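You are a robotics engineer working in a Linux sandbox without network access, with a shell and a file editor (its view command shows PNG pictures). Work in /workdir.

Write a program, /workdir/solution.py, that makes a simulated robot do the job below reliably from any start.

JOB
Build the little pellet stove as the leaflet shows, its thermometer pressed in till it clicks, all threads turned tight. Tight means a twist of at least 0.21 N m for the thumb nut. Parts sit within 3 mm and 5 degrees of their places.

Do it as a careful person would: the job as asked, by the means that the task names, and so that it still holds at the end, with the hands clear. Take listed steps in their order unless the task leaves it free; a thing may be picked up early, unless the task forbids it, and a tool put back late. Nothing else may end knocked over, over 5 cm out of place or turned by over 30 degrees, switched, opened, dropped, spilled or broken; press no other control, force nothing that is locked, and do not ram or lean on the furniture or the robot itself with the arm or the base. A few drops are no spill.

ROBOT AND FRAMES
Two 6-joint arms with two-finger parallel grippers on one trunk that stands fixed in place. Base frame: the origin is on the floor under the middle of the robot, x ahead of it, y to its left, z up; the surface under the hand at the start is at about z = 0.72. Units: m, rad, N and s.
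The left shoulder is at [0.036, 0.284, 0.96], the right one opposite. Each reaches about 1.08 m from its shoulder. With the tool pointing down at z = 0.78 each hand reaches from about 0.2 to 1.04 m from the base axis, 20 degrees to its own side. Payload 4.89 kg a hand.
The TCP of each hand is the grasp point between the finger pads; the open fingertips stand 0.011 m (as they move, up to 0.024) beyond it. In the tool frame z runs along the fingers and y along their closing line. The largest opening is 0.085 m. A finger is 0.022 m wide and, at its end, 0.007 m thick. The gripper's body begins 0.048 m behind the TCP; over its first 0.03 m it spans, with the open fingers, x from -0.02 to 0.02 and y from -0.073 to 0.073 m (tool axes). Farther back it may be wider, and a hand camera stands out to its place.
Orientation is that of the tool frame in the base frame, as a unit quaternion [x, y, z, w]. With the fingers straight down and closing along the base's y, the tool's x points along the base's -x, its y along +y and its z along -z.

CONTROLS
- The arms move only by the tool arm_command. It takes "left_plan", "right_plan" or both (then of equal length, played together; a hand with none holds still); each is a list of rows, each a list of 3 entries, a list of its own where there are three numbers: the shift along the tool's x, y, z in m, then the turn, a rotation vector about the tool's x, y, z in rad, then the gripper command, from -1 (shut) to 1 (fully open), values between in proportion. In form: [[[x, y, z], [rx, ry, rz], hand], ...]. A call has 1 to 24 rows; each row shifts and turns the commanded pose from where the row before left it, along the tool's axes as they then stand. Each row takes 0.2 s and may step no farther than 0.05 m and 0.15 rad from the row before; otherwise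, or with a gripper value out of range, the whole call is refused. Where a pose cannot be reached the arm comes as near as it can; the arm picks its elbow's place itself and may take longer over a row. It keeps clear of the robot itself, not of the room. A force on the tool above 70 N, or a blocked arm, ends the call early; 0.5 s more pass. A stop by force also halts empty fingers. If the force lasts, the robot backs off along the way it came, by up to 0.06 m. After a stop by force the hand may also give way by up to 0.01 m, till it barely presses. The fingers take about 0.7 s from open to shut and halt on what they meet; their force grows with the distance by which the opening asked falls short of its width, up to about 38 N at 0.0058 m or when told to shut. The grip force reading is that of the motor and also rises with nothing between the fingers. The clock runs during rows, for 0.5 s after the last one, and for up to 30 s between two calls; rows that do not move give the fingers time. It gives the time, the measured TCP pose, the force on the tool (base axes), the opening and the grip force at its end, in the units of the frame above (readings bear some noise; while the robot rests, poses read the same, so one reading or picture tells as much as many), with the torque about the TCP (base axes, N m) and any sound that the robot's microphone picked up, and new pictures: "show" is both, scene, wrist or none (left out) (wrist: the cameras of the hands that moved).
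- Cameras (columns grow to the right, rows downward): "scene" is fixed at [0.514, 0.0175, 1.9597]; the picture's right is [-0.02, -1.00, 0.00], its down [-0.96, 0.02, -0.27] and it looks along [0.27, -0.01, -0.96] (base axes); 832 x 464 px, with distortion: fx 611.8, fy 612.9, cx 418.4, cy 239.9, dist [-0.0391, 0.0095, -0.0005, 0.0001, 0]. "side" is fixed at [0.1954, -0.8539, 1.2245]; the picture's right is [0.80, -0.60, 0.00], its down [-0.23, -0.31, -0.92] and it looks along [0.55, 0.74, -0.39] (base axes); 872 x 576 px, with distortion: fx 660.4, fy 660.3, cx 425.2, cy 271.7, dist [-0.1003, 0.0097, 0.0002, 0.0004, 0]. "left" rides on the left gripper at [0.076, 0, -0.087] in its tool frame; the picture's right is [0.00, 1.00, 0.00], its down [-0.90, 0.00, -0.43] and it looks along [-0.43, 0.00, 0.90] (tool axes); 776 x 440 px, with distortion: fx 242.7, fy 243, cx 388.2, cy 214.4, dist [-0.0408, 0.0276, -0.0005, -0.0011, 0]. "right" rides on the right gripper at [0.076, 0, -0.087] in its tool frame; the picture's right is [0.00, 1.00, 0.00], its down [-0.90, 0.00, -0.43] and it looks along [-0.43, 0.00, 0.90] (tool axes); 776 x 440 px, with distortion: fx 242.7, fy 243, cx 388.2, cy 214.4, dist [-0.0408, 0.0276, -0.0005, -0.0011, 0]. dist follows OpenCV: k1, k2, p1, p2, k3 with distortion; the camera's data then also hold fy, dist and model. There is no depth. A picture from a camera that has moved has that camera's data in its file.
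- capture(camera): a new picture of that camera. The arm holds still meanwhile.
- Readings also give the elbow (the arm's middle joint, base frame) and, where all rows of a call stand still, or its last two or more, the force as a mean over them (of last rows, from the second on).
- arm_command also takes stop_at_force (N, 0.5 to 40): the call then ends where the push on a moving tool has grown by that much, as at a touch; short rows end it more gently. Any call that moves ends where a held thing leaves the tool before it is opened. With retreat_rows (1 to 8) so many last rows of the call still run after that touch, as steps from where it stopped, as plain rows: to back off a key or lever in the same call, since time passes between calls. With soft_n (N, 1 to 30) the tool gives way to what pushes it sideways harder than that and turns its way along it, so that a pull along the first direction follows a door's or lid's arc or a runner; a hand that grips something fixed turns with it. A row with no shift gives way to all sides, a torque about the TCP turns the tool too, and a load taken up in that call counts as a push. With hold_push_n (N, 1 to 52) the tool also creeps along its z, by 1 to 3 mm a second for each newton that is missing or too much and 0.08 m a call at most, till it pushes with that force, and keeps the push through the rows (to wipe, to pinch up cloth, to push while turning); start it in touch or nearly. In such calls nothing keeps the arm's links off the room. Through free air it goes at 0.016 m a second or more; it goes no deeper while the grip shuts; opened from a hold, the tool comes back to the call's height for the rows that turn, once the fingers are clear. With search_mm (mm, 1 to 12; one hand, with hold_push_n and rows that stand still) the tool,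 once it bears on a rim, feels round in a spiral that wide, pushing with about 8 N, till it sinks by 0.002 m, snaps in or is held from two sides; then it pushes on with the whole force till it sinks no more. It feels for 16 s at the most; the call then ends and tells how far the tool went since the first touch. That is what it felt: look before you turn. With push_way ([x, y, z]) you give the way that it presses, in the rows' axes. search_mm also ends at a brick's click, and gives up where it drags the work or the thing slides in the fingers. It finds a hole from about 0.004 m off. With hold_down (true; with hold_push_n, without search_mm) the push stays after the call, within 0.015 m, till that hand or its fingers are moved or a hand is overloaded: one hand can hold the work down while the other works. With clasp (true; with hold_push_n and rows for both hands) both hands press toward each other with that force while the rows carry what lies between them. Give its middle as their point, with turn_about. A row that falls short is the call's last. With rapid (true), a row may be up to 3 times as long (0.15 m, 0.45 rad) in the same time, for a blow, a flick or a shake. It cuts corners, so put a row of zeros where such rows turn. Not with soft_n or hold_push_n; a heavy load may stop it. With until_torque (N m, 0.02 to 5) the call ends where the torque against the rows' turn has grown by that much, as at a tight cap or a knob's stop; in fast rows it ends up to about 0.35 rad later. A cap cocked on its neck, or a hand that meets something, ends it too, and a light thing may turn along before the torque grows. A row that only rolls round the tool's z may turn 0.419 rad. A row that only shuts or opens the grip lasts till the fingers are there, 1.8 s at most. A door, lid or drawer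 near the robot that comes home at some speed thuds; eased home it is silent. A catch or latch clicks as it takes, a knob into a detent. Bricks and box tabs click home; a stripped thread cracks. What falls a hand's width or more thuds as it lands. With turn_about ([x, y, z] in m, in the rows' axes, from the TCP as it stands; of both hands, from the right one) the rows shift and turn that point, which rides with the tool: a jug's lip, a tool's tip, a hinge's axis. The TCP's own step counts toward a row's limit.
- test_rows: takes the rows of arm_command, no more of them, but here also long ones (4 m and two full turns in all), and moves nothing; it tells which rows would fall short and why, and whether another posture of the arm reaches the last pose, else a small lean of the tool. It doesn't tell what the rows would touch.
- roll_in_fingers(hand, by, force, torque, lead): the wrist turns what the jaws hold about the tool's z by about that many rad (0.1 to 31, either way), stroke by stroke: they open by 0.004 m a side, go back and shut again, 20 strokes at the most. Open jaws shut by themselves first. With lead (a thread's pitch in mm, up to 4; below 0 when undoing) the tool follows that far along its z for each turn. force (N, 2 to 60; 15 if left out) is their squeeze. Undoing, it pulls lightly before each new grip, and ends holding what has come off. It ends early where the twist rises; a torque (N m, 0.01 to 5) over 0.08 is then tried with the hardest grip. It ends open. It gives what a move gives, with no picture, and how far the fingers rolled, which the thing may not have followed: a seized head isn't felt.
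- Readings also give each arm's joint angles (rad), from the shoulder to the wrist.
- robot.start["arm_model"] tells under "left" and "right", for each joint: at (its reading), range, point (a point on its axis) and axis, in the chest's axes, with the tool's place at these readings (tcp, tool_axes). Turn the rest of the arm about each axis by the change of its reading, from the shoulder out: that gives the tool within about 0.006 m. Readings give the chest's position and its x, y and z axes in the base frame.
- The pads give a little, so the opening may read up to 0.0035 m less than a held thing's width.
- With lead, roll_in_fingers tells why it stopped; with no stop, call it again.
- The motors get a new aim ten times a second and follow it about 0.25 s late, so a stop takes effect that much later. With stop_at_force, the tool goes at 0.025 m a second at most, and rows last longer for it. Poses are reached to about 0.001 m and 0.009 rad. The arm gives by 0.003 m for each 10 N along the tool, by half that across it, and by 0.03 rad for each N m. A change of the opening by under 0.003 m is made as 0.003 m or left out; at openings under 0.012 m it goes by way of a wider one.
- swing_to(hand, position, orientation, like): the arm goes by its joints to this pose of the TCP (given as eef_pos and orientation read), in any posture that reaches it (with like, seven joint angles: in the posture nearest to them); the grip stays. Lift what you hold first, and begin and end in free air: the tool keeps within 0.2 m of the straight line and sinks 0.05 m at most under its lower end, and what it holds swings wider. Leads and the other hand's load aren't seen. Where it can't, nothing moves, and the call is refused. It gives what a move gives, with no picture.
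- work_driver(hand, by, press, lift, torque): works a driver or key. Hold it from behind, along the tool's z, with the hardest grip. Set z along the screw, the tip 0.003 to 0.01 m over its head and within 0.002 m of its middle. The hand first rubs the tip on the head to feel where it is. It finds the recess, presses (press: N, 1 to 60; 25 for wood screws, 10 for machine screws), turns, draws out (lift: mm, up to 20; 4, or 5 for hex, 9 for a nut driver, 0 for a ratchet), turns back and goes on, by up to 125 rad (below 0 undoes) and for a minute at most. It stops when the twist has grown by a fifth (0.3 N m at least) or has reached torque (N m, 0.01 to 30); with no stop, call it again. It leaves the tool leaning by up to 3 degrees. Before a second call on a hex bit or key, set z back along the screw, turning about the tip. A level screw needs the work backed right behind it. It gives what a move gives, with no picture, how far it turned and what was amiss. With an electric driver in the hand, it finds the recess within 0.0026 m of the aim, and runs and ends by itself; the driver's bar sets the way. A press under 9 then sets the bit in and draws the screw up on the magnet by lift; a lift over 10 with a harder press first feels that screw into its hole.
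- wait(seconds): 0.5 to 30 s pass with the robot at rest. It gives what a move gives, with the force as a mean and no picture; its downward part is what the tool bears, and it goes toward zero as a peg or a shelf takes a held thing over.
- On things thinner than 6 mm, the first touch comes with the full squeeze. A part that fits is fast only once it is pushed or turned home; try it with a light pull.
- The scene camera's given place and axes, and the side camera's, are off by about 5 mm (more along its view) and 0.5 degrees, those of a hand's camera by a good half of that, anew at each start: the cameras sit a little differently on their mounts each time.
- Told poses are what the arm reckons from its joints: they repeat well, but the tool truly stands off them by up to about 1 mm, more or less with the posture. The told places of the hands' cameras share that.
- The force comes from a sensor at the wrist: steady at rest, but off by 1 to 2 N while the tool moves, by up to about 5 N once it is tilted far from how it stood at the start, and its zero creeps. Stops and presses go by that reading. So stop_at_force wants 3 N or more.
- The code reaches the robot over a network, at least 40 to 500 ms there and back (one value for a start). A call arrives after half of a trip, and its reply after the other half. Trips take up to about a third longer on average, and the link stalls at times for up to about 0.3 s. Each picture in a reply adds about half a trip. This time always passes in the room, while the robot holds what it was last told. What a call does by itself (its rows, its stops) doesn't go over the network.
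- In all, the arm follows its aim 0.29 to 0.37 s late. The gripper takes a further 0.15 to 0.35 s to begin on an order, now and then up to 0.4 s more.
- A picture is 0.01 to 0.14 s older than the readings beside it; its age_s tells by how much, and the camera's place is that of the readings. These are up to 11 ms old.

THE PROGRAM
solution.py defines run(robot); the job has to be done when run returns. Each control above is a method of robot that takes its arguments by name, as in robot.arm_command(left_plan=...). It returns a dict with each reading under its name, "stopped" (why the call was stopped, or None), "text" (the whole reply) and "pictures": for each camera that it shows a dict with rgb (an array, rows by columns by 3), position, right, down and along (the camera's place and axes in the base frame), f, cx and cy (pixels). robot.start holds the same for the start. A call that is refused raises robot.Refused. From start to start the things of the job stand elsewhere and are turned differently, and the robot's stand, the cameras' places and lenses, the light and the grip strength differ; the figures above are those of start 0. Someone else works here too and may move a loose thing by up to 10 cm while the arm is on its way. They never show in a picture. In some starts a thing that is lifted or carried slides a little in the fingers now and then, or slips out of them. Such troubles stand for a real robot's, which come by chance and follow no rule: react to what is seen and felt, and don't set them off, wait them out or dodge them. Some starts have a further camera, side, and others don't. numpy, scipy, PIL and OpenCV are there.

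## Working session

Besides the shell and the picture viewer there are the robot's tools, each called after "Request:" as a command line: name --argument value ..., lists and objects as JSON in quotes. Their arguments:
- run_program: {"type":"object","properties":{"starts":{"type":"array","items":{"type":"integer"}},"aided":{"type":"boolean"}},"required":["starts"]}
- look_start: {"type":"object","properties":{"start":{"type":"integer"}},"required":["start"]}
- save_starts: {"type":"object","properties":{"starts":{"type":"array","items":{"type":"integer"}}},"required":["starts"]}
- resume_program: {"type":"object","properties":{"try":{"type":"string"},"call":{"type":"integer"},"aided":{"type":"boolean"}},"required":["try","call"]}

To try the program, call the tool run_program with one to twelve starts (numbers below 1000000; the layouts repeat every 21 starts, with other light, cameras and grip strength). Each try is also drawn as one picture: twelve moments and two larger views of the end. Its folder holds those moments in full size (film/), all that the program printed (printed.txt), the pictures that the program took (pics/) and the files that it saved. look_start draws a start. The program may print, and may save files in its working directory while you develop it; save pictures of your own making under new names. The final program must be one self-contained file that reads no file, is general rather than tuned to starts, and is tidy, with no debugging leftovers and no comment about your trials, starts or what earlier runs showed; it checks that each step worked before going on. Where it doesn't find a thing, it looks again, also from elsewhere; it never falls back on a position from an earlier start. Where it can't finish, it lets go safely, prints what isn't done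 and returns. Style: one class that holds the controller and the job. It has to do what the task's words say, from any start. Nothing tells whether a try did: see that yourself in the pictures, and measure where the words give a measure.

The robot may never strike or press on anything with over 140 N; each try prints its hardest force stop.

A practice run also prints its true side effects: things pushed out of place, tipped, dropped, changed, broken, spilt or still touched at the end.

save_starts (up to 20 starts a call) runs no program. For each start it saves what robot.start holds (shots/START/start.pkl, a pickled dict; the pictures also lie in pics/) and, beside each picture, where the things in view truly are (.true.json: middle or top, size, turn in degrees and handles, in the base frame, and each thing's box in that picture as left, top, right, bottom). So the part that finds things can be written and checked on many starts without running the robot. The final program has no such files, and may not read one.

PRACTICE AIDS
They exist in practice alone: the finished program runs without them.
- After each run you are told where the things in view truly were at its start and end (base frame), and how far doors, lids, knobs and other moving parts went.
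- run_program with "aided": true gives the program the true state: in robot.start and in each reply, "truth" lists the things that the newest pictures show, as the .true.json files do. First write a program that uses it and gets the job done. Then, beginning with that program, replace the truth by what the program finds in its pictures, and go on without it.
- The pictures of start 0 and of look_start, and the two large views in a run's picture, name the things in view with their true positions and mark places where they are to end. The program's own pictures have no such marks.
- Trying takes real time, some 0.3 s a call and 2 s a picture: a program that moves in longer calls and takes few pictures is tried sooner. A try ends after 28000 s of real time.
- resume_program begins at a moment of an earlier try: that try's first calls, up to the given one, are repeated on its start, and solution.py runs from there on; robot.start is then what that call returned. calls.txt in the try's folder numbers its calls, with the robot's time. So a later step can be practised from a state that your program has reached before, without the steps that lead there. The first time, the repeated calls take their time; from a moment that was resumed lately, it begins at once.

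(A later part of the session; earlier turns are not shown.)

```bash
cd /workdir; cat src/e_find.py
```

```text
    def hands_for(self, point):
        return sorted(SIDES, key=lambda hand: bearing(hand, point)[1] - 0.1 * (hand == self.hand))

    def look_at(self, point, reach, hands=None, roll=0.0):
        """Brings a hand's camera to this distance from the point and takes a picture; None if no hand can."""
        hands = hands or self.hands_for(point)
        for lean, hand, turn in product(np.radians(np.arange(0, 61, 15)), hands, (0, 0.5, -0.5)):
            heading = bearing(hand, point)[0] + 0.15 * SIDES[hand] + turn
            pose = frame(turn=Z * heading) @ frame(turn=Y * -lean) @ frame(turn=Z * roll) @ DOWN
            pose[:3, 3] = point - pose[:3, :3] @ (LENS + reach * np.array([-0.17, 0, 0.985]))
            if self.clearance(hand, [pose], WIDEST) > 0.025:
                self.use(hand)
                self.opening[hand] = WIDEST
                self.travel(pose)
                return self.look()
        return None

    def look_across(self, tool):
        """A picture of what lies under this pose of the tool with the hand turned well aside, if there is room for that."""
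        for lift, roll in product((0.02, 0.06, 0.11), (1.4, 0.9)):
            poses = [shifted(tool @ frame(turn=Z * roll * side), Z * lift) for side in (1, -1)]
            poses = [pose for pose in poses if self.clearance(self.hand, [pose], self.opening[self.hand]) > 0.015]
            if poses:
                self.travel(min(poses, key=lambda pose: posture(self.hand, pose).strain))
                return [self.look()]
        return []

    def rate(self, thing, views, pose, freely=False):
        """Fits a loose thing to the views from this pose on, at its height and tilt or else freely.

        Gives the pose and how surely the thing is there (0 to 1).
        """
        spins = thing.name in ROUND and lean_of(pose) < 0.3
        sways = thing.name in PLATE_PLACES and not has_fallen(pose)
        slack, pivot, others = (0.01, 0.01, 0.0003, 0, 0.05 * sways, 0 if spins else 0.06), None, self.scenery(thing)
        if freely:
            slack, pivot = (0.008, 0.008, 0.008, 0.15, 0.15, 0 if spins else 0.1), frame(middle_of(thing.shape, pose))
        elif has_fallen(pose):
            slack, pivot = (0.01, 0.01, 0.0003, 0, 0, 0 if spins else 0.15), frame(middle_of(thing.shape, pose))
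        found, share = fit(views, thing.shape, pose, slack, others, (14, 8) * freely + (10, 5, 2.5, 1.5)[freely:], pivot=pivot)
        shown = max(visible_edges(view, thing.shape, found, others).part for view in views)
        sureness = share * colour_match(views, thing.shape, found, others) * min(1.0, shown / 0.35)
        if thing.name == 'thermometer' and views[-1].mount is not self.mounts['scene'] and not has_fallen(pose):
            found = read_needle(views[-1], found)
        return found if freely else shifted(found, Z * (pose[2, 3] - found[2, 3])), sureness

    def is_vacant(self, thing, pose):
        """Whether no other known thing is where this one would be. Only what stands on the table needs the room above."""
        if tilt_of(pose) > 0.1 or not on_table(thing.shape, pose):
            middle = middle_of(thing.shape, pose)
            core = middle + np.multiply.outer((0.3, 0.6), carry(pose, thing.shape.points[::3]) - middle).reshape(-1, 3)
            return all(np.mean(distance(shape, carry(inverse(place), core)) < -0.001) < 0.25
                       for shape, place in self.scenery(thing) + self.room())
        own = footprint(thing.shape, [pose], 0)
        others = [footprint(shape, [place], 0) for shape, place in self.scenery(thing) if on_table(shape, place)]
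        return all(overlap(own, other) < 0.3 * min(cv2.contourArea(own), cv2.contourArea(other)) for other in others)

    def proposals(self, thing, view, rest, area, half, swing=np.pi):
        """Vacant poses in an area of the view for a thing that lies as rest says, turned by swing at most."""
        sides = LIKE_SIDES.get(thing.name, 1) if lean_of(rest) < 0.3 else 1
        pitch = 0.2 if thing.name in ROUND else 0.07
        steps = round(min(swing, np.pi / sides) / pitch) if sides < 24 else 0
        proposed = propose(view, thing.shape, rest, np.arange(-steps, steps + 1) * pitch, area, half)
        return (pose for pose in islice(proposed, 60) if self.is_vacant(thing, pose))

    def find(self, thing, view, area, half, rests=(np.eye(4),), swing=np.pi, guesses=(), enough=0.4):
        """Searches an area of the view for a thing, turned by swing at most. Tells whether it is there."""
        poses = list(guesses)
        for rest in rests:
            poses += islice(self.proposals(thing, view, rest, area, half, swing), 3)
        if rests and swing == np.pi and thing.name in ('base', 'hood', 'full rack'):
            poses += [pose @ frame(turn=Z * np.pi) for pose in poses[:3]]
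        rated = [self.rate(thing, [view], pose) for pose in poses]
        pose, sureness = max((r for r in rated if self.is_vacant(thing, r[0])), key=lambda r: r[1], default=(None, 0))
        LOG(f'  find {thing.name} {sureness:.2f} of', np.round([r[1] for r in rated], 2), POSE(pose), TRUE(thing.name, pose)) #D
        found = sureness > enough * (0.8 if thing.name in ('base', 'hopper') else 1)
        if found:
            thing.pose, thing.known = pose, True
        return found

    def find_near(self, thing, view):
        """Finds a thing at or near its last place, and brings the places of its neighbours up to date."""
        area = ground_of(thing.pose)
        rests = [inverse(area) @ thing.pose]
        found = (self.find(thing, view, area, (0, 0), (), guesses=[thing.pose], enough=0.55)
                 or self.find(thing, view, area, (0.025, 0.025), rests, 0.15, enough=0.65)
                 or self.find(thing, view, area, (0.13, 0.13), rests, guesses=[thing.pose]))
        for other in self.things:
            if not among(other, (thing, self.base, self.load)) and other.known and apart(other.pose, area) < 0.2:
                pose, sureness = self.rate(other, [view], other.pose)
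                other.pose = pose if sureness > 0.55 else other.pose
        return found

    def sightings(self, thing, view, area, half, heaped=True):
        """Where a lost thing may lie in an area of the view, any way up, also on other things: (pose, sureness), best first."""
        ground = relief(self.scenery(thing), 0.005)
        grid = carry(area, [(x, y, 0) for x in np.linspace(-1, 1, 41) * half[0] for y in np.linspace(-1, 1, 41) * half[1]])
        levels, counts = np.unique(np.rint((ground(grid) - TABLE) / 0.011) * 0.011, return_counts=True)
        falls = FALLS.get(thing.name, [np.eye(4)])
        poses = [thing.taken_at] + [self.seat_of(step) for step in STEPS[len(self.done):][:1] if step.name == thing.name]
        for rest in falls:
            poses += islice(self.proposals(thing, view, rest, area, half), 2)
        for level, rest in product([levels[k] for k in np.argsort(-counts)[:5] if levels[k] and counts[k] > 25 and heaped], falls[:3]):
            poses += islice((pose for pose in self.proposals(thing, view, rest, shifted(area, Z * level), half)
                             if np.mean(abs(ground(carry(pose, thing.shape.points)) - TABLE - level) < 0.012) > 0.25), 2)
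        rated = (self.rate(thing, [view], pose) for pose in poses)
        return sorted((r for r in rated if self.is_vacant(thing, r[0])), key=lambda r: -r[1])

    def inspect(self, thing, spot):
        """Looks closely round a spot, and from three sides at what looks like the thing. Gives its pose and the sureness."""
        reach = 0.16 + 0.7 * size(thing.shape.high - thing.shape.low)
        view = self.look_at(spot, max(0.25, reach))
        seen = view and self.sightings(thing, view, flat(*spot[:2]), (0.15, 0.15))
        LOG('  glance', *['%.2f/%d/%s' % (s, np.degrees(tilt_of(p)), (middle_of(thing.shape, p) * 1e3).round()) for p, s in (seen or [])[:4]]) #D
        if not seen or seen[0][1] < 0.22:
            return None, 0.0
        middle = middle_of(thing.shape, seen[0][0])
        aims = (middle + np.append(0.3 * reach * direction(bearing(self.hand, middle)[0] + turn), 0) for turn in (1.3, -1.3, np.pi))
        views = list(filter(None, (self.look_at(aim, 0.8 * reach) for aim in aims))) or [view]
        seen = seen[:3] + self.sightings(thing, views[-1], flat(*middle[:2]), (0.04, 0.04))[:6]
        rated = [self.rate(thing, views, pose) for pose, _ in seen]
        likeliest = max(rated, key=lambda r: r[1])[0]
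        ground = flat(*middle_of(thing.shape, likeliest)[:2], yaw_of(likeliest), lowest(thing.shape, likeliest))
        for rest, turn in product(FALLS.get(thing.name, []), np.arange(12) * np.pi / 6):
            if thing.name in ROUND and lean_of(rest) > 0.3:
                rated.append(self.rate(thing, views, ground @ frame(turn=Z * turn) @ rest))
        best = max(sureness for _, sureness in rated)
        for pose, _ in sorted(rated, key=lambda r: -r[1])[:6] if thing.name in STAGES else ():
            askew, sureness = self.rate(thing, views, pose, freely=True)
            if lowest(thing.shape, askew) > TABLE - 0.003 and sureness > best + 0.09 * on_table(thing.shape, askew):
                rated.append((askew, sureness))
        LOG('  inspect', *['%.2f/%d/%d' % (s, np.degrees(tilt_of(p)), (lowest(thing.shape, p) - TABLE) * 1e3) for p, s in sorted(rated, key=lambda r: -r[1])[:10]]) #D
        pose, sureness = max((r for r in rated if self.is_vacant(thing, r[0])), key=lambda r: r[1], default=(None, 0.0))
        LOG('  inspected', thing.name, round(sureness, 2), POSE(pose), 'tilt', None if pose is None else round(np.degrees(tilt_of(pose))), TRUE(thing.name, pose)) #D
        return pose, sureness

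    def search(self, thing):
        """Looks for a thing where it last was, then all over the table from above, then with the hands' cameras."""
        LOG('search', thing.name) #D
        area, half = (flat(*self.middle[:2]), (0.6, 0.6)) if self.table is None else (self.table, TABLE_HALF)
        thing.known, last = False, np.append(middle_of(thing.shape, thing.pose)[:2], TABLE + 0.02)

        def spots():
            yield last
            view = self.overview()
            seen = self.sightings(thing, view, area, half, heaped=False)
            LOG('  overview', *['%.2f/%d/%s' % (s, np.degrees(tilt_of(p)), (middle_of(thing.shape, p) * 1e3).round()) for p, s in seen[:6]]) #D
            yield from (middle_of(thing.shape, pose) for pose, sureness in seen if sureness > 0.2)
            grid = carry(area, [(x, y, 0.02) for x in (-0.28, -0.03, 0.22) for y in np.linspace(-0.48, 0.48, 5)])
            yield from sorted(grid, key=lambda spot: size(spot - last))

        visited, pose, sureness = [], None, 0.0
        for spot in spots():
            if all(size(spot - other) > 0.06 for other in visited):
                visited.append(spot)
                pose, sureness = max((pose, sureness), self.inspect(thing, spot), key=lambda r: r[1])
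                if sureness > 0.38:
                    break
        if sureness < 0.28:
            raise RuntimeError(f'the {thing.name} is nowhere to be seen')
        thing.pose, thing.known = pose, True

    def add(self, name, pose=None):
        known, pose = pose is not None, flat(*self.middle[:2]) if pose is None else pose
        thing = Record(name=name, shape=SHAPES[name], known=known, pose=pose, taken_at=pose)
        self.things.append(thing)
        return thing

    def find_table(self, view):
        """Fits the table's outline round the base, and picks resting places for the hands that keep off the wall."""
        self.table, share = fit([view], TOP, ground_of(self.base.pose), (0.01, 0.01, 0, 0, 0, 0.01), self.scenery())
        LOG('table', POSE(inverse(self.base.pose) @ self.table), round(share, 2)) #D
        for hand in SIDES:
            poses = (self.rest_pose(hand, heading * SIDES[hand]) for heading in np.arange(-0.3, -1.2, -0.15))
            self.rests[hand] = next((p for p in poses if self.clearance(hand, [p], WIDEST) > 0.035), self.rests[hand])

    def survey(self):
        """Finds the base, the table and all the parts."""
        self.things = []
        for hand in SIDES:
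            self.use(hand)
            self.rest()
        view = self.overview()
        self.base = self.add('base')
        if not self.find(self.base, view, flat(*self.middle[:2]), (0.6, 0.6)):
            self.search(self.base)
        self.find_table(view)
        for hand in SIDES:
            self.hand = hand
            self.note(self.reply)
            self.rest()
        seen = self.base.pose
        self.find_base()
        view.mount.fix = inverse(view.told) @ self.base.pose @ inverse(seen) @ camera_pose(view)
        fit([view], self.base.shape, self.base.pose, np.zeros(6), reaches=(3, 2, 1.5), calibrate=True)
        self.find_table(view)
        view = self.overview()
        missing = []
        for name in ('hood', 'full rack', *['brick'] * 4, 'grate', 'hopper', 'nut', 'nut', 'stand', 'lid', 'thermometer',
                     'cowl', 'chimney'):
            if not self.find(self.add(name), view, self.table, TABLE_HALF):
                missing.append(self.things[-1])
        for thing in missing:
            self.search(thing)
        rack = self.named('full rack')[0]
        rack.name, rack.shape = 'rack', SHAPES['rack']
        for name, place in PLATE_PLACES.items():
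            self.add(name, rack.pose @ place)
        self.calibrate()
        self.home = self.base.pose

    def named(self, name):
        return [thing for thing in self.things if thing.name == name]

    def find_base(self, hands=None):
        """Looks at the base from near by and finds its pose. Gives the view."""
        for reach in (0.27, 0.33, 0.39):
            view = self.look_at(carry(self.base.pose, Z * self.base.shape.high[2] / 2), reach, hands)
            if view and self.find_near(self.base, view):
                return view
        raise RuntimeError('the base does not show where it should be')

    def calibrate(self):
        """Finds how the hands' cameras truly sit, from pictures of the base with each hand turned to all sides."""
        base = self.base
        for hand in self.hands_for(base.pose[:3, 3])[::-1]:
            views = [self.look_at(carry(base.pose, Z * 0.03), reach, [hand], roll)
                     for reach, roll in ((0.2, 1.9), (0.3, 0.6), (0.2, -0.6), (0.27, -1.9))]
            views = [view for view in views if view]
            if len(views) < 3:
                continue
            mount, before, results = self.mounts[hand], self.mounts[hand].fix, []
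            for depth in (0, -0.007, 0.007, -0.013, 0.013):
                mount.fix = before @ frame(Z * depth)
                pose, share = fit(views, base.shape, base.pose, (0.01, 0.01, 0, 0, 0, 0.05), self.scenery(base),
                                  (14, 10, 6, 3, 2, 1.5, 1.5), calibrate=True)
                LOG('calibrated', hand, len(views), round(share, 2), POSE(mount.fix), POSE(pose)) #D
                results.append((share, pose, mount.fix))
                if share > 0.62:
                    break
            share, pose, fix = max(results, key=lambda result: result[0])
            if share < 0.45:
                mount.fix = before
                raise RuntimeError('the pictures of the base do not agree')
            base.pose, mount.fix = pose, fix
```

```bash
cd /workdir; cat src/f_job.py
```

```text
    # ------------------------------------------------------------ planning

    def opening_for(self, hand, thing, pose, grasp, margins=(0.03, 0.018, 0.01), room=0.002):
        """The widest of these openings with which the hand comes clear to a grasp of the thing at this pose, and shuts."""
        tool, room = pose @ grasp.pose, min(room, grasp.room)
        way = [tool @ frame(Z * -back) for back in np.linspace(0, BACK, 4)] + [shifted(tool, Z * LIFT)]
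        gap = partial(self.clearance, hand, without=[thing])
        for opening in np.minimum(WIDEST, grasp.width + np.array((0.015,) if grasp.skew else margins)):
            if gap(way, opening) > room and all(gap([tool], width) > room / 2 for width in np.arange(grasp.width, opening, 0.008)):
                return opening
        return None

    def pickings(self, thing, pose, goals, most_lean=STEEPEST):
        """The ways (hand, grasp, goals) to take a thing at this pose and tip it as the goals lie, the easiest first."""
        options, goals = grasps(thing.name, bool(has_fallen(pose))), np.array(goals)
        tools = pose @ np.array([grasp.pose for grasp in options])
        slopes = -np.array([grasp.held[:3, 2] for grasp in options]) @ goals[:, 2, :3].T
        leans = np.arccos(np.clip([-tools[:, 2, 2], slopes.max(1)], -1, 1))
        crowding = np.zeros(len(options))
        for (shape, place), side in product(self.scenery(thing), (1, -1)):
            if apart(place, pose) < 0.1 + size(shape.high):
                fingers = tools @ np.array([(0, side * (grasp.width / 2 + 0.015), 0.018, 1) for grasp in options])[..., None]
                crowding += 15 * (0.025 - distance(shape, carry(inverse(place), fingers[:, :3, 0]))).clip(0, 0.02)
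        ways = [(options[k].cost + 3 * leans[:, k].max() + crowding[k] + arm.strain + 0.3 * bearing(hand, pose[:3, 3])[1], hand, k)
                for hand, k in product(SIDES, np.flatnonzero(leans.max(0) < most_lean + 0.09)) if (arm := posture(hand, tools[k]))]
        for _, hand, k in sorted(ways):
            arm = arm_balls(hand, tools[k])
            if np.min(distance(thing.shape, carry(inverse(pose), arm[:, :3])) - arm[:, 3]) > 0.003:
                yield hand, options[k], goals[slopes[k] > slopes[k].max() - 0.005]

    def plan(self, thing, goals, pose=None, most_lean=STEEPEST, above=0.04, look_ahead=False):
        """A hand, a grasp and one of the goals, such that the thing can be taken and put there; None if there is none."""
        pose = thing.pose if pose is None else pose
        for hand, grasp, fitting in self.pickings(thing, pose, goals, most_lean):
            arms = [(posture(hand, shifted(goal @ grasp.held, Z * above)), goal) for goal in fitting]
            ends = [goal for arm, goal in sorted((a for a in arms if a[0] and a[0].strain < 0.4), key=lambda a: a[0].strain)]
            opening = ends and self.opening_for(hand, thing, pose, grasp)
            holding = Record(pose=grasp.held, width=grasp.width, room=grasp.room, skew=0)
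            for goal in ends if opening else ():
                if look_ahead or self.opening_for(hand, thing, goal, holding, (RELEASE,), 0.0005):
                    return Record(hand=hand, grasp=grasp, opening=opening, goal=goal)
        return None

    def takers(self, thing, pose, rest):
        """The hands that can take the thing at this pose in such a way that it may be set down as rest says."""
        hands = set()
        for hand, grasp, _ in islice(self.pickings(thing, pose, self.alike(thing.name, rest)), 400):
            if hand not in hands and self.opening_for(hand, thing, pose, grasp):
                hands.add(hand)
                yield hand

    @staticmethod
    def alike(name, pose):
        """The poses in which the part looks just as in this one."""
        sides = LIKE_SIDES.get(name, 1)
        return [pose @ frame(turn=Z * 2 * np.pi * k / sides) for k in range(sides)]

    # ------------------------------------------------------------ handling

    def take(self, thing, make_plan):
        """Grips a thing as make_plan says, following it if it has been moved. Gives the plan; None if there is none."""
        self.errand, balked = None, 0
        for _ in range(8):
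            if not thing.known:
                self.search(thing)
            plan, expected = make_plan(), thing.pose
            if not plan:
                return None
            LOG('take', thing.name, plan.hand, 'lean', round(np.degrees(lean_of(thing.pose @ plan.grasp.pose))), 'skew', round(np.degrees(plan.grasp.skew)), 'width', plan.grasp.width, 'open', round(plan.opening, 3)) #D
            self.use(plan.hand)
            self.opening[self.hand] = plan.opening
            before = thing.pose @ plan.grasp.pose @ frame(Z * -BACK)
            tricky = thing.name in ('guard', 'nut') or has_fallen(thing.pose) or lean_of(before) > 0.5
            views = self.look_across(before) if tricky else []
            self.travel(before)
            views.append(self.look())
            if not self.find_near(thing, views[-1]):
                thing.known = False
                continue
            if len(views) > 1:
                pose, sureness = self.rate(thing, views, thing.pose)
                LOG('  both', round(sureness, 2), POSE(pose), TRUE(thing.name, pose)) #D
                thing.pose = pose if sureness > 0.45 else thing.pose
            if (apart(thing.pose, expected) < 0.012 and angle_between(thing.pose, expected) < 0.12
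                    and self.opening_for(self.hand, thing, thing.pose, plan.grasp, [plan.opening - plan.grasp.width], 0.001)):
                if self.close_on(thing, plan.grasp, balked < 2):
                    return plan
                balked += 1
                thing.known = balked % 3 > 0
        raise RuntimeError(f'the {thing.name} could not be gripped')

    def is_between_fingers(self, thing):
        pose, share = fit([self.look()], thing.shape, thing.pose, (0.01, 0.01, 0.001, 0, 0, 0.03), self.scenery(thing),
                          (10, 5, 2.5, 1.5))
        LOG('  last look', round(share, 2), POSE(inverse(thing.pose) @ pose)) #D
        return share > 0.33 and apart(pose, thing.pose) < 0.004

    def close_on(self, thing, grasp, look_first):
        """Goes in to the grasp and closes the fingers with their full force. If the thing isn't there, backs out again."""
        opening, tool = self.opening[self.hand], thing.pose @ grasp.pose
        self.move(tool @ frame(Z * -0.04))
        if not self.move(tool, 0.005, stop_at_force=8) and (not look_first or self.is_between_fingers(thing)):
            self.set_fingers(grasp.width - 0.007 if grasp.width > 0.02 else 0.0)
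            slide = carry(inverse(self.tool), tool[:3, 3]) * (1, 0, 1)
            if grasp.skew:
                LOG('  jammed', self.width, self.force) #D
                self.move(shifted(self.tool, Z * 0.1 * grasp.skew), 0.004)
            LOG('  width', self.width, POSE(inverse(tool) @ self.tool)) #D
            if abs(self.width - grasp.width) < 0.0028:
                self.load, self.in_hand, self.held_width = thing, frame(slide) @ inverse(grasp.held), self.width
                thing.taken_at = thing.pose
                return True
            self.set_fingers(opening)
        LOG('  backing out', self.reply['stopped']) #D
        self.move(tool @ frame(Z * -BACK))
        return False

    def lift(self, height=LIFT):
        in_slot = self.load.name in PLATE_PLACES and tilt_of(self.load.pose) < 0.2
        self.move(shifted(self.tool, (self.load.pose[:3, 2] if in_slot else Z) * height), 0.006)

    def check_hold(self, view):
        """Finds how the load truly sits between the fingers: about as it did before, unless it has clearly slid."""
        load, pivot = self.load, self.tool @ frame(Z * (fingertip(self.width) - 0.008))
        fits = [fit([view], load.shape, load.pose, (shift, 0.0004, shift, 0.002, turn, 0.002), (), reaches, pivot=pivot)
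                for shift, turn, reaches in ((0.0006, 0.004, (3, 2, 1.5)), (0.004, 0.06, (9, 5, 3, 2, 1.5)))]
        pose, share = fits[fits[1][1] > fits[0][1] + 0.05]
        LOG('  hold', *(f'{s:.2f} ' + POSE(inverse(pivot) @ p @ inverse(load.pose) @ pivot) for p, s in fits), 'F', self.force) #D
        if share > 0.3:
            turned = read_needle(view, pose) if load.name == 'thermometer' else pose
            load.pose = turned if angle_between(turned, pose) < 0.3 else pose
            self.in_hand = inverse(self.tool) @ load.pose

    def back_off(self):
        self.move(drawn_in(self.hand, self.tool @ frame(Z * -BACK)))

    def put_down(self, goal):
        """Sets the load down. Unless it then stands upright, it has to be found anew."""
        thing = self.load
        self.travel(shifted(goal, Z * 0.03) @ inverse(self.in_hand))
        self.check_hold(self.look())
        self.move(shifted(goal, Z * 0.004) @ inverse(self.in_hand), 0.005, stop_at_force=6)
        self.move(shifted(goal, Z * -0.004) @ inverse(self.in_hand), CREEPING, stop_at_force=4)
        self.release(self.held_width + 0.012)
        thing.pose = thing.taken_at = goal
        self.back_off()
        thing.known = not has_fallen(goal) and self.find_near(thing, self.look())

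    def free_spots(self, thing, rest, hands, keep_clear=()):
        """Poses for a thing that lies as rest says on the bare table, off the other things and the lanes in keep_clear.

        Near and roomy ones come first. A part that has fallen is also brought well within reach of these hands.
        """
        def radius(spot):
            return min(bearing(hand, spot)[1] for hand in hands)

        def remoteness(option):
            spot, margin = option
            return size(spot - thing.pose[:3, 3]) + 3 * fallen * max(0, radius(spot) - 0.62) + 0.015 / margin

        fallen = has_fallen(thing.pose)
        pitch, border, margins = (0.04, 0.07, (0.06, 0.035, 0.018)) if fallen else (0.02, 0.04, (0.035, 0.018))
        spots = carry(self.table, [(x, y, 0) for x in np.arange(-0.36, 0.2, pitch) for y in np.arange(-0.56, 0.57, pitch)])
        turns = np.radians([0, 30, -30, 60, -60, 90, -90, 120, -120, 150, -150, 180]) + yaw_of(thing.pose)
        outlines = [(turn, footprint(thing.shape, [flat(0, 0, turn) @ rest], 0))
                    for turn in turns[:1 if thing.name in ROUND and not has_fallen(rest) else None]]
        taken = {margin: [footprint(shape, [pose], margin) for shape, pose in self.scenery(thing)]
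                 + [footprint(shape, poses, margin + 0.01) for shape, poses in keep_clear] for margin in margins}
        options = product([spot for spot in spots if radius(spot) < 1.0], margins)
        for (spot, margin), (turn, outline) in product(sorted(options, key=remoteness), outlines):
            own = outline + spot[:2].astype(np.float32)
            corners = carry(inverse(self.table), np.insert(own[:, 0], 2, TABLE, 1))[:, :2]
            if np.all(abs(corners) < np.subtract(TABLE_HALF, border)) and not any(overlap(own, other) for other in taken[margin]):
                yield flat(*spot[:2], turn) @ rest

    def transfer(self, thing, make_plan):
        plan = self.take(thing, make_plan)
        if not plan:
            raise RuntimeError(f'the {thing.name} is out of reach')
        LOG('park', thing.name, POSE(plan.goal), 'tilt', round(np.degrees(tilt_of(plan.goal))), 'lean', round(np.degrees(lean_of(plan.goal @ plan.grasp.held)))) #D
        self.lift()
        self.put_down(plan.goal)

    def park(self, thing, is_handy, keep_clear=()):
        """Moves a part to a free spot from which it can be fitted, or a fallen one at least a stage toward that."""
        def can_reach_stage(pose, rest):
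            spots = [flat(*middle_of(thing.shape, pose)[:2], turn) @ rest for turn in np.arange(8) * np.pi / 4]
            goals = [goal for spot in spots[:8 if has_fallen(rest) else 1] for goal in self.alike(thing.name, spot)]
            return any(self.takers(thing, pose, rest)) and self.plan(thing, goals, pose)

        def leads_on(better, pose):
            tips_over = better and all(abs(tilt_of(pose) - tilt_of(fall)) > 0.01 for fall in FALLS[thing.name])
            return tips_over or is_handy(pose) or any(can_reach_stage(pose, rest) for rest in better)

        def make_plan():
            stages = STAGES[thing.name] if has_fallen(thing.pose) else STAGES[thing.name][:1]
            for stage, rest in enumerate(stages):
                if hands := list(self.takers(thing, thing.pose, rest)):
                    spots = islice(self.free_spots(thing, rest, hands, keep_clear), 200 if has_fallen(rest) else 1500)
                    for pose in islice(filter(partial(leads_on, stages[:stage]), spots), 20):
                        if plan := self.plan(thing, self.alike(thing.name, pose)):
                            return plan
            return None

        self.transfer(thing, make_plan)

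    def make_handy(self, thing, is_handy, keep_clear=()):
        """Brings a part where it can be taken for its step. Thermometer and guard don't stand on the bare table."""
        if thing.name == 'thermometer':
            self.stow(thing)
        elif thing.name != 'guard':
            self.park(thing, is_handy, keep_clear)
        elif has_fallen(thing.pose):
            self.transfer(thing, lambda: self.plan(thing, [self.base.pose @ GUARD_PROP]))
        else:
            self.draw_rack(thing, is_handy)

    def draw_rack(self, guard, is_handy):
        """Grips the guard askew, as the arm is too short to grip it squarely, and draws its rack a little nearer by it."""
        rack = self.named('rack')[0]

        def make_plan():
            way = unit((shoulder(self.hands_for(guard.pose[:3, 3])[0]) - guard.pose[:3, 3]) * (1, 1, 0))
            moves = product(np.arange(0.015, 0.041, 0.005), np.radians([0, 10, -10, 20, -20]))
            for length, turn in sorted(moves, key=lambda move: move[0] + 0.05 * abs(move[1])):
                motion = frame(rack.pose[:3, 3] + way * length, Z * turn) @ frame(-rack.pose[:3, 3])
                plan = is_handy(shifted(motion @ guard.pose, way * -0.005))
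                for skew in np.radians([3, -3, 6, -6, 9, -9, 12, -12, 15, -15]) if plan else ():
                    askew = plan.grasp.pose @ frame(turn=X * skew)
                    grasp = Record(**{**vars(plan.grasp), 'pose': askew, 'held': askew})
                    opening = self.opening_for(plan.hand, guard, guard.pose, grasp, (0.018,))
                    if opening:
                        LOG('  draw rack', length, turn, skew) #D
                        return Record(hand=plan.hand, grasp=grasp, opening=opening, motion=motion,
                                      end=motion @ guard.pose @ plan.grasp.pose)
            return None

        plan = self.take(guard, make_plan)
        if not plan:
            raise RuntimeError('the guard is out of reach')
        before = self.load.pose
        self.move(plan.end, 0.002)
        self.release(plan.opening)
        guard.pose = before
        for thing in self.things:
            if thing is rack or (thing.name in PLATE_PLACES and not on_table(thing.shape, thing.pose)):
                thing.pose = plan.motion @ thing.pose
        self.back_off()

    # ------------------------------------------------------------ the base

    def is_handy(self, thing, base_pose, pose):
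        """Whether a part at this pose can be taken upright and brought to its places on a base at that pose."""
        goals = [self.alike(thing.name, base_pose @ step.place) for step in STEPS if step.name == thing.name]
        return all(self.plan(thing, each, pose, 0.0, look_ahead=True) for each in goals)

    def work_place(self):
        """The place nearest to the base's own where upright hands reach every seat, and the parts in the way there."""
        home, options = self.base.pose, []
        loose = [t for t in self.things if t is not self.base]
        takers = {t.name: {hand for hand in SIDES if all(bearing(hand, o.pose[:3, 3])[1] < 1.08 for o in self.named(t.name))}
                  for t in loose}
        for length, angle in product(np.arange(0, 0.3, 0.015), np.radians(np.arange(-20, 21, 5))):
            pose = home @ frame((-length * np.cos(angle), length * np.sin(angle), 0))
            cost = length + 0.05 * abs(angle)
            for step in STEPS:
                tool = pose @ step.place @ frame(Z * (step.above + SHAPES[step.name].high[2]))
                hands = {hand for hand in SIDES if (arm := posture(hand, tool @ DOWN)) and arm.elbow > 0.45}
                cost += 0 if hands & takers[step.name] else 0.15 if hands else 1
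            blockers = []
            for thing in loose if length else ():
                fixed = thing.name in ('stand', 'rack', 'hood') or not on_table(thing.shape, thing.pose)
                if overlap(footprint(self.base.shape, [home, pose], 0.008 if fixed else 0.025), footprint(thing.shape, [thing.pose], 0)):
                    cost += 9 if fixed else 0.2 if thing.name == 'thermometer' else 0.06
                    blockers.append(thing)
            options.append((cost, pose, blockers))
        cost, pose, blockers = min(options, key=lambda option: option[0])
        LOG('work place', round(cost, 2), POSE(pose), [t.name for t in blockers]) #D
        return pose, blockers

    def draw_near(self):
        """Draws the base toward the robot if some seat is beyond the reach of an upright hand."""
        goal, blockers = self.work_place()
        if apart(goal, self.base.pose) < 0.005:
            return
        for thing in blockers:
            self.make_handy(thing, partial(self.is_handy, thing, goal), [(self.base.shape, [self.base.pose, goal])])
        plan = self.take(self.base, lambda: self.plan(self.base, [goal], most_lean=0.3, look_ahead=True))
        if not plan:
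            raise RuntimeError('the base is out of reach')
        self.move(goal @ inverse(self.in_hand), 0.006)
        LOG('  dragged', self.force, self.reply['stopped']) #D
        self.release(plan.opening)
        self.base.pose = ground_of(self.base.pose)
        self.back_off()
        self.find_base()
        self.calibrate()

    def push_back(self):
        """Pushes the stove back to where the base stood, with the shut fingers on the front edge of its plate."""
        for _ in range(6):
            way = carry(inverse(self.base.pose), self.home[:3, 3])[:2]
            if way[0] < 0.012:
                break
            offset = np.clip(-0.14 * way[1] / way[0], -0.03, 0.03)
            tips = frame((-0.147, offset, 0.0235), Y * -0.6) @ DOWN @ frame((0.011, 0, -fingertip(0.0)))
            stop = self.base.pose @ frame((*way * min(1, 0.09 / way[0]), 0))
            start, end = self.base.pose @ frame(X * -0.015) @ tips, stop @ frame(X * 0.006) @ tips
            hands = [h for h in self.hands_for(end[:3, 3]) if posture(h, end) and self.clearance(h, [start], 0.0) > 0.004]
            if not hands:
                raise RuntimeError('no hand gets behind the stove to push it back')
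            self.use(hands[0])
            self.set_fingers(0.0)
            self.travel(start @ frame(Z * -0.04))
            self.move(start, 0.005, stop_at_force=8)
            self.move(end, 0.005)
            LOG('  pushed', self.force, self.reply['stopped'], POSE(inverse(end) @ self.tool)) #D
            self.base.pose = ground_of(self.tool @ inverse(tips))
            self.move(shifted(self.tool, -0.02 * self.base.pose[:3, 0]), 0.005)
            self.back_off()
            self.find_base()
        LOG('back', POSE(inverse(self.home) @ self.base.pose)) #D
        if apart(self.base.pose, self.home) > 0.04:
            raise RuntimeError('the stove is not back in its place')
```

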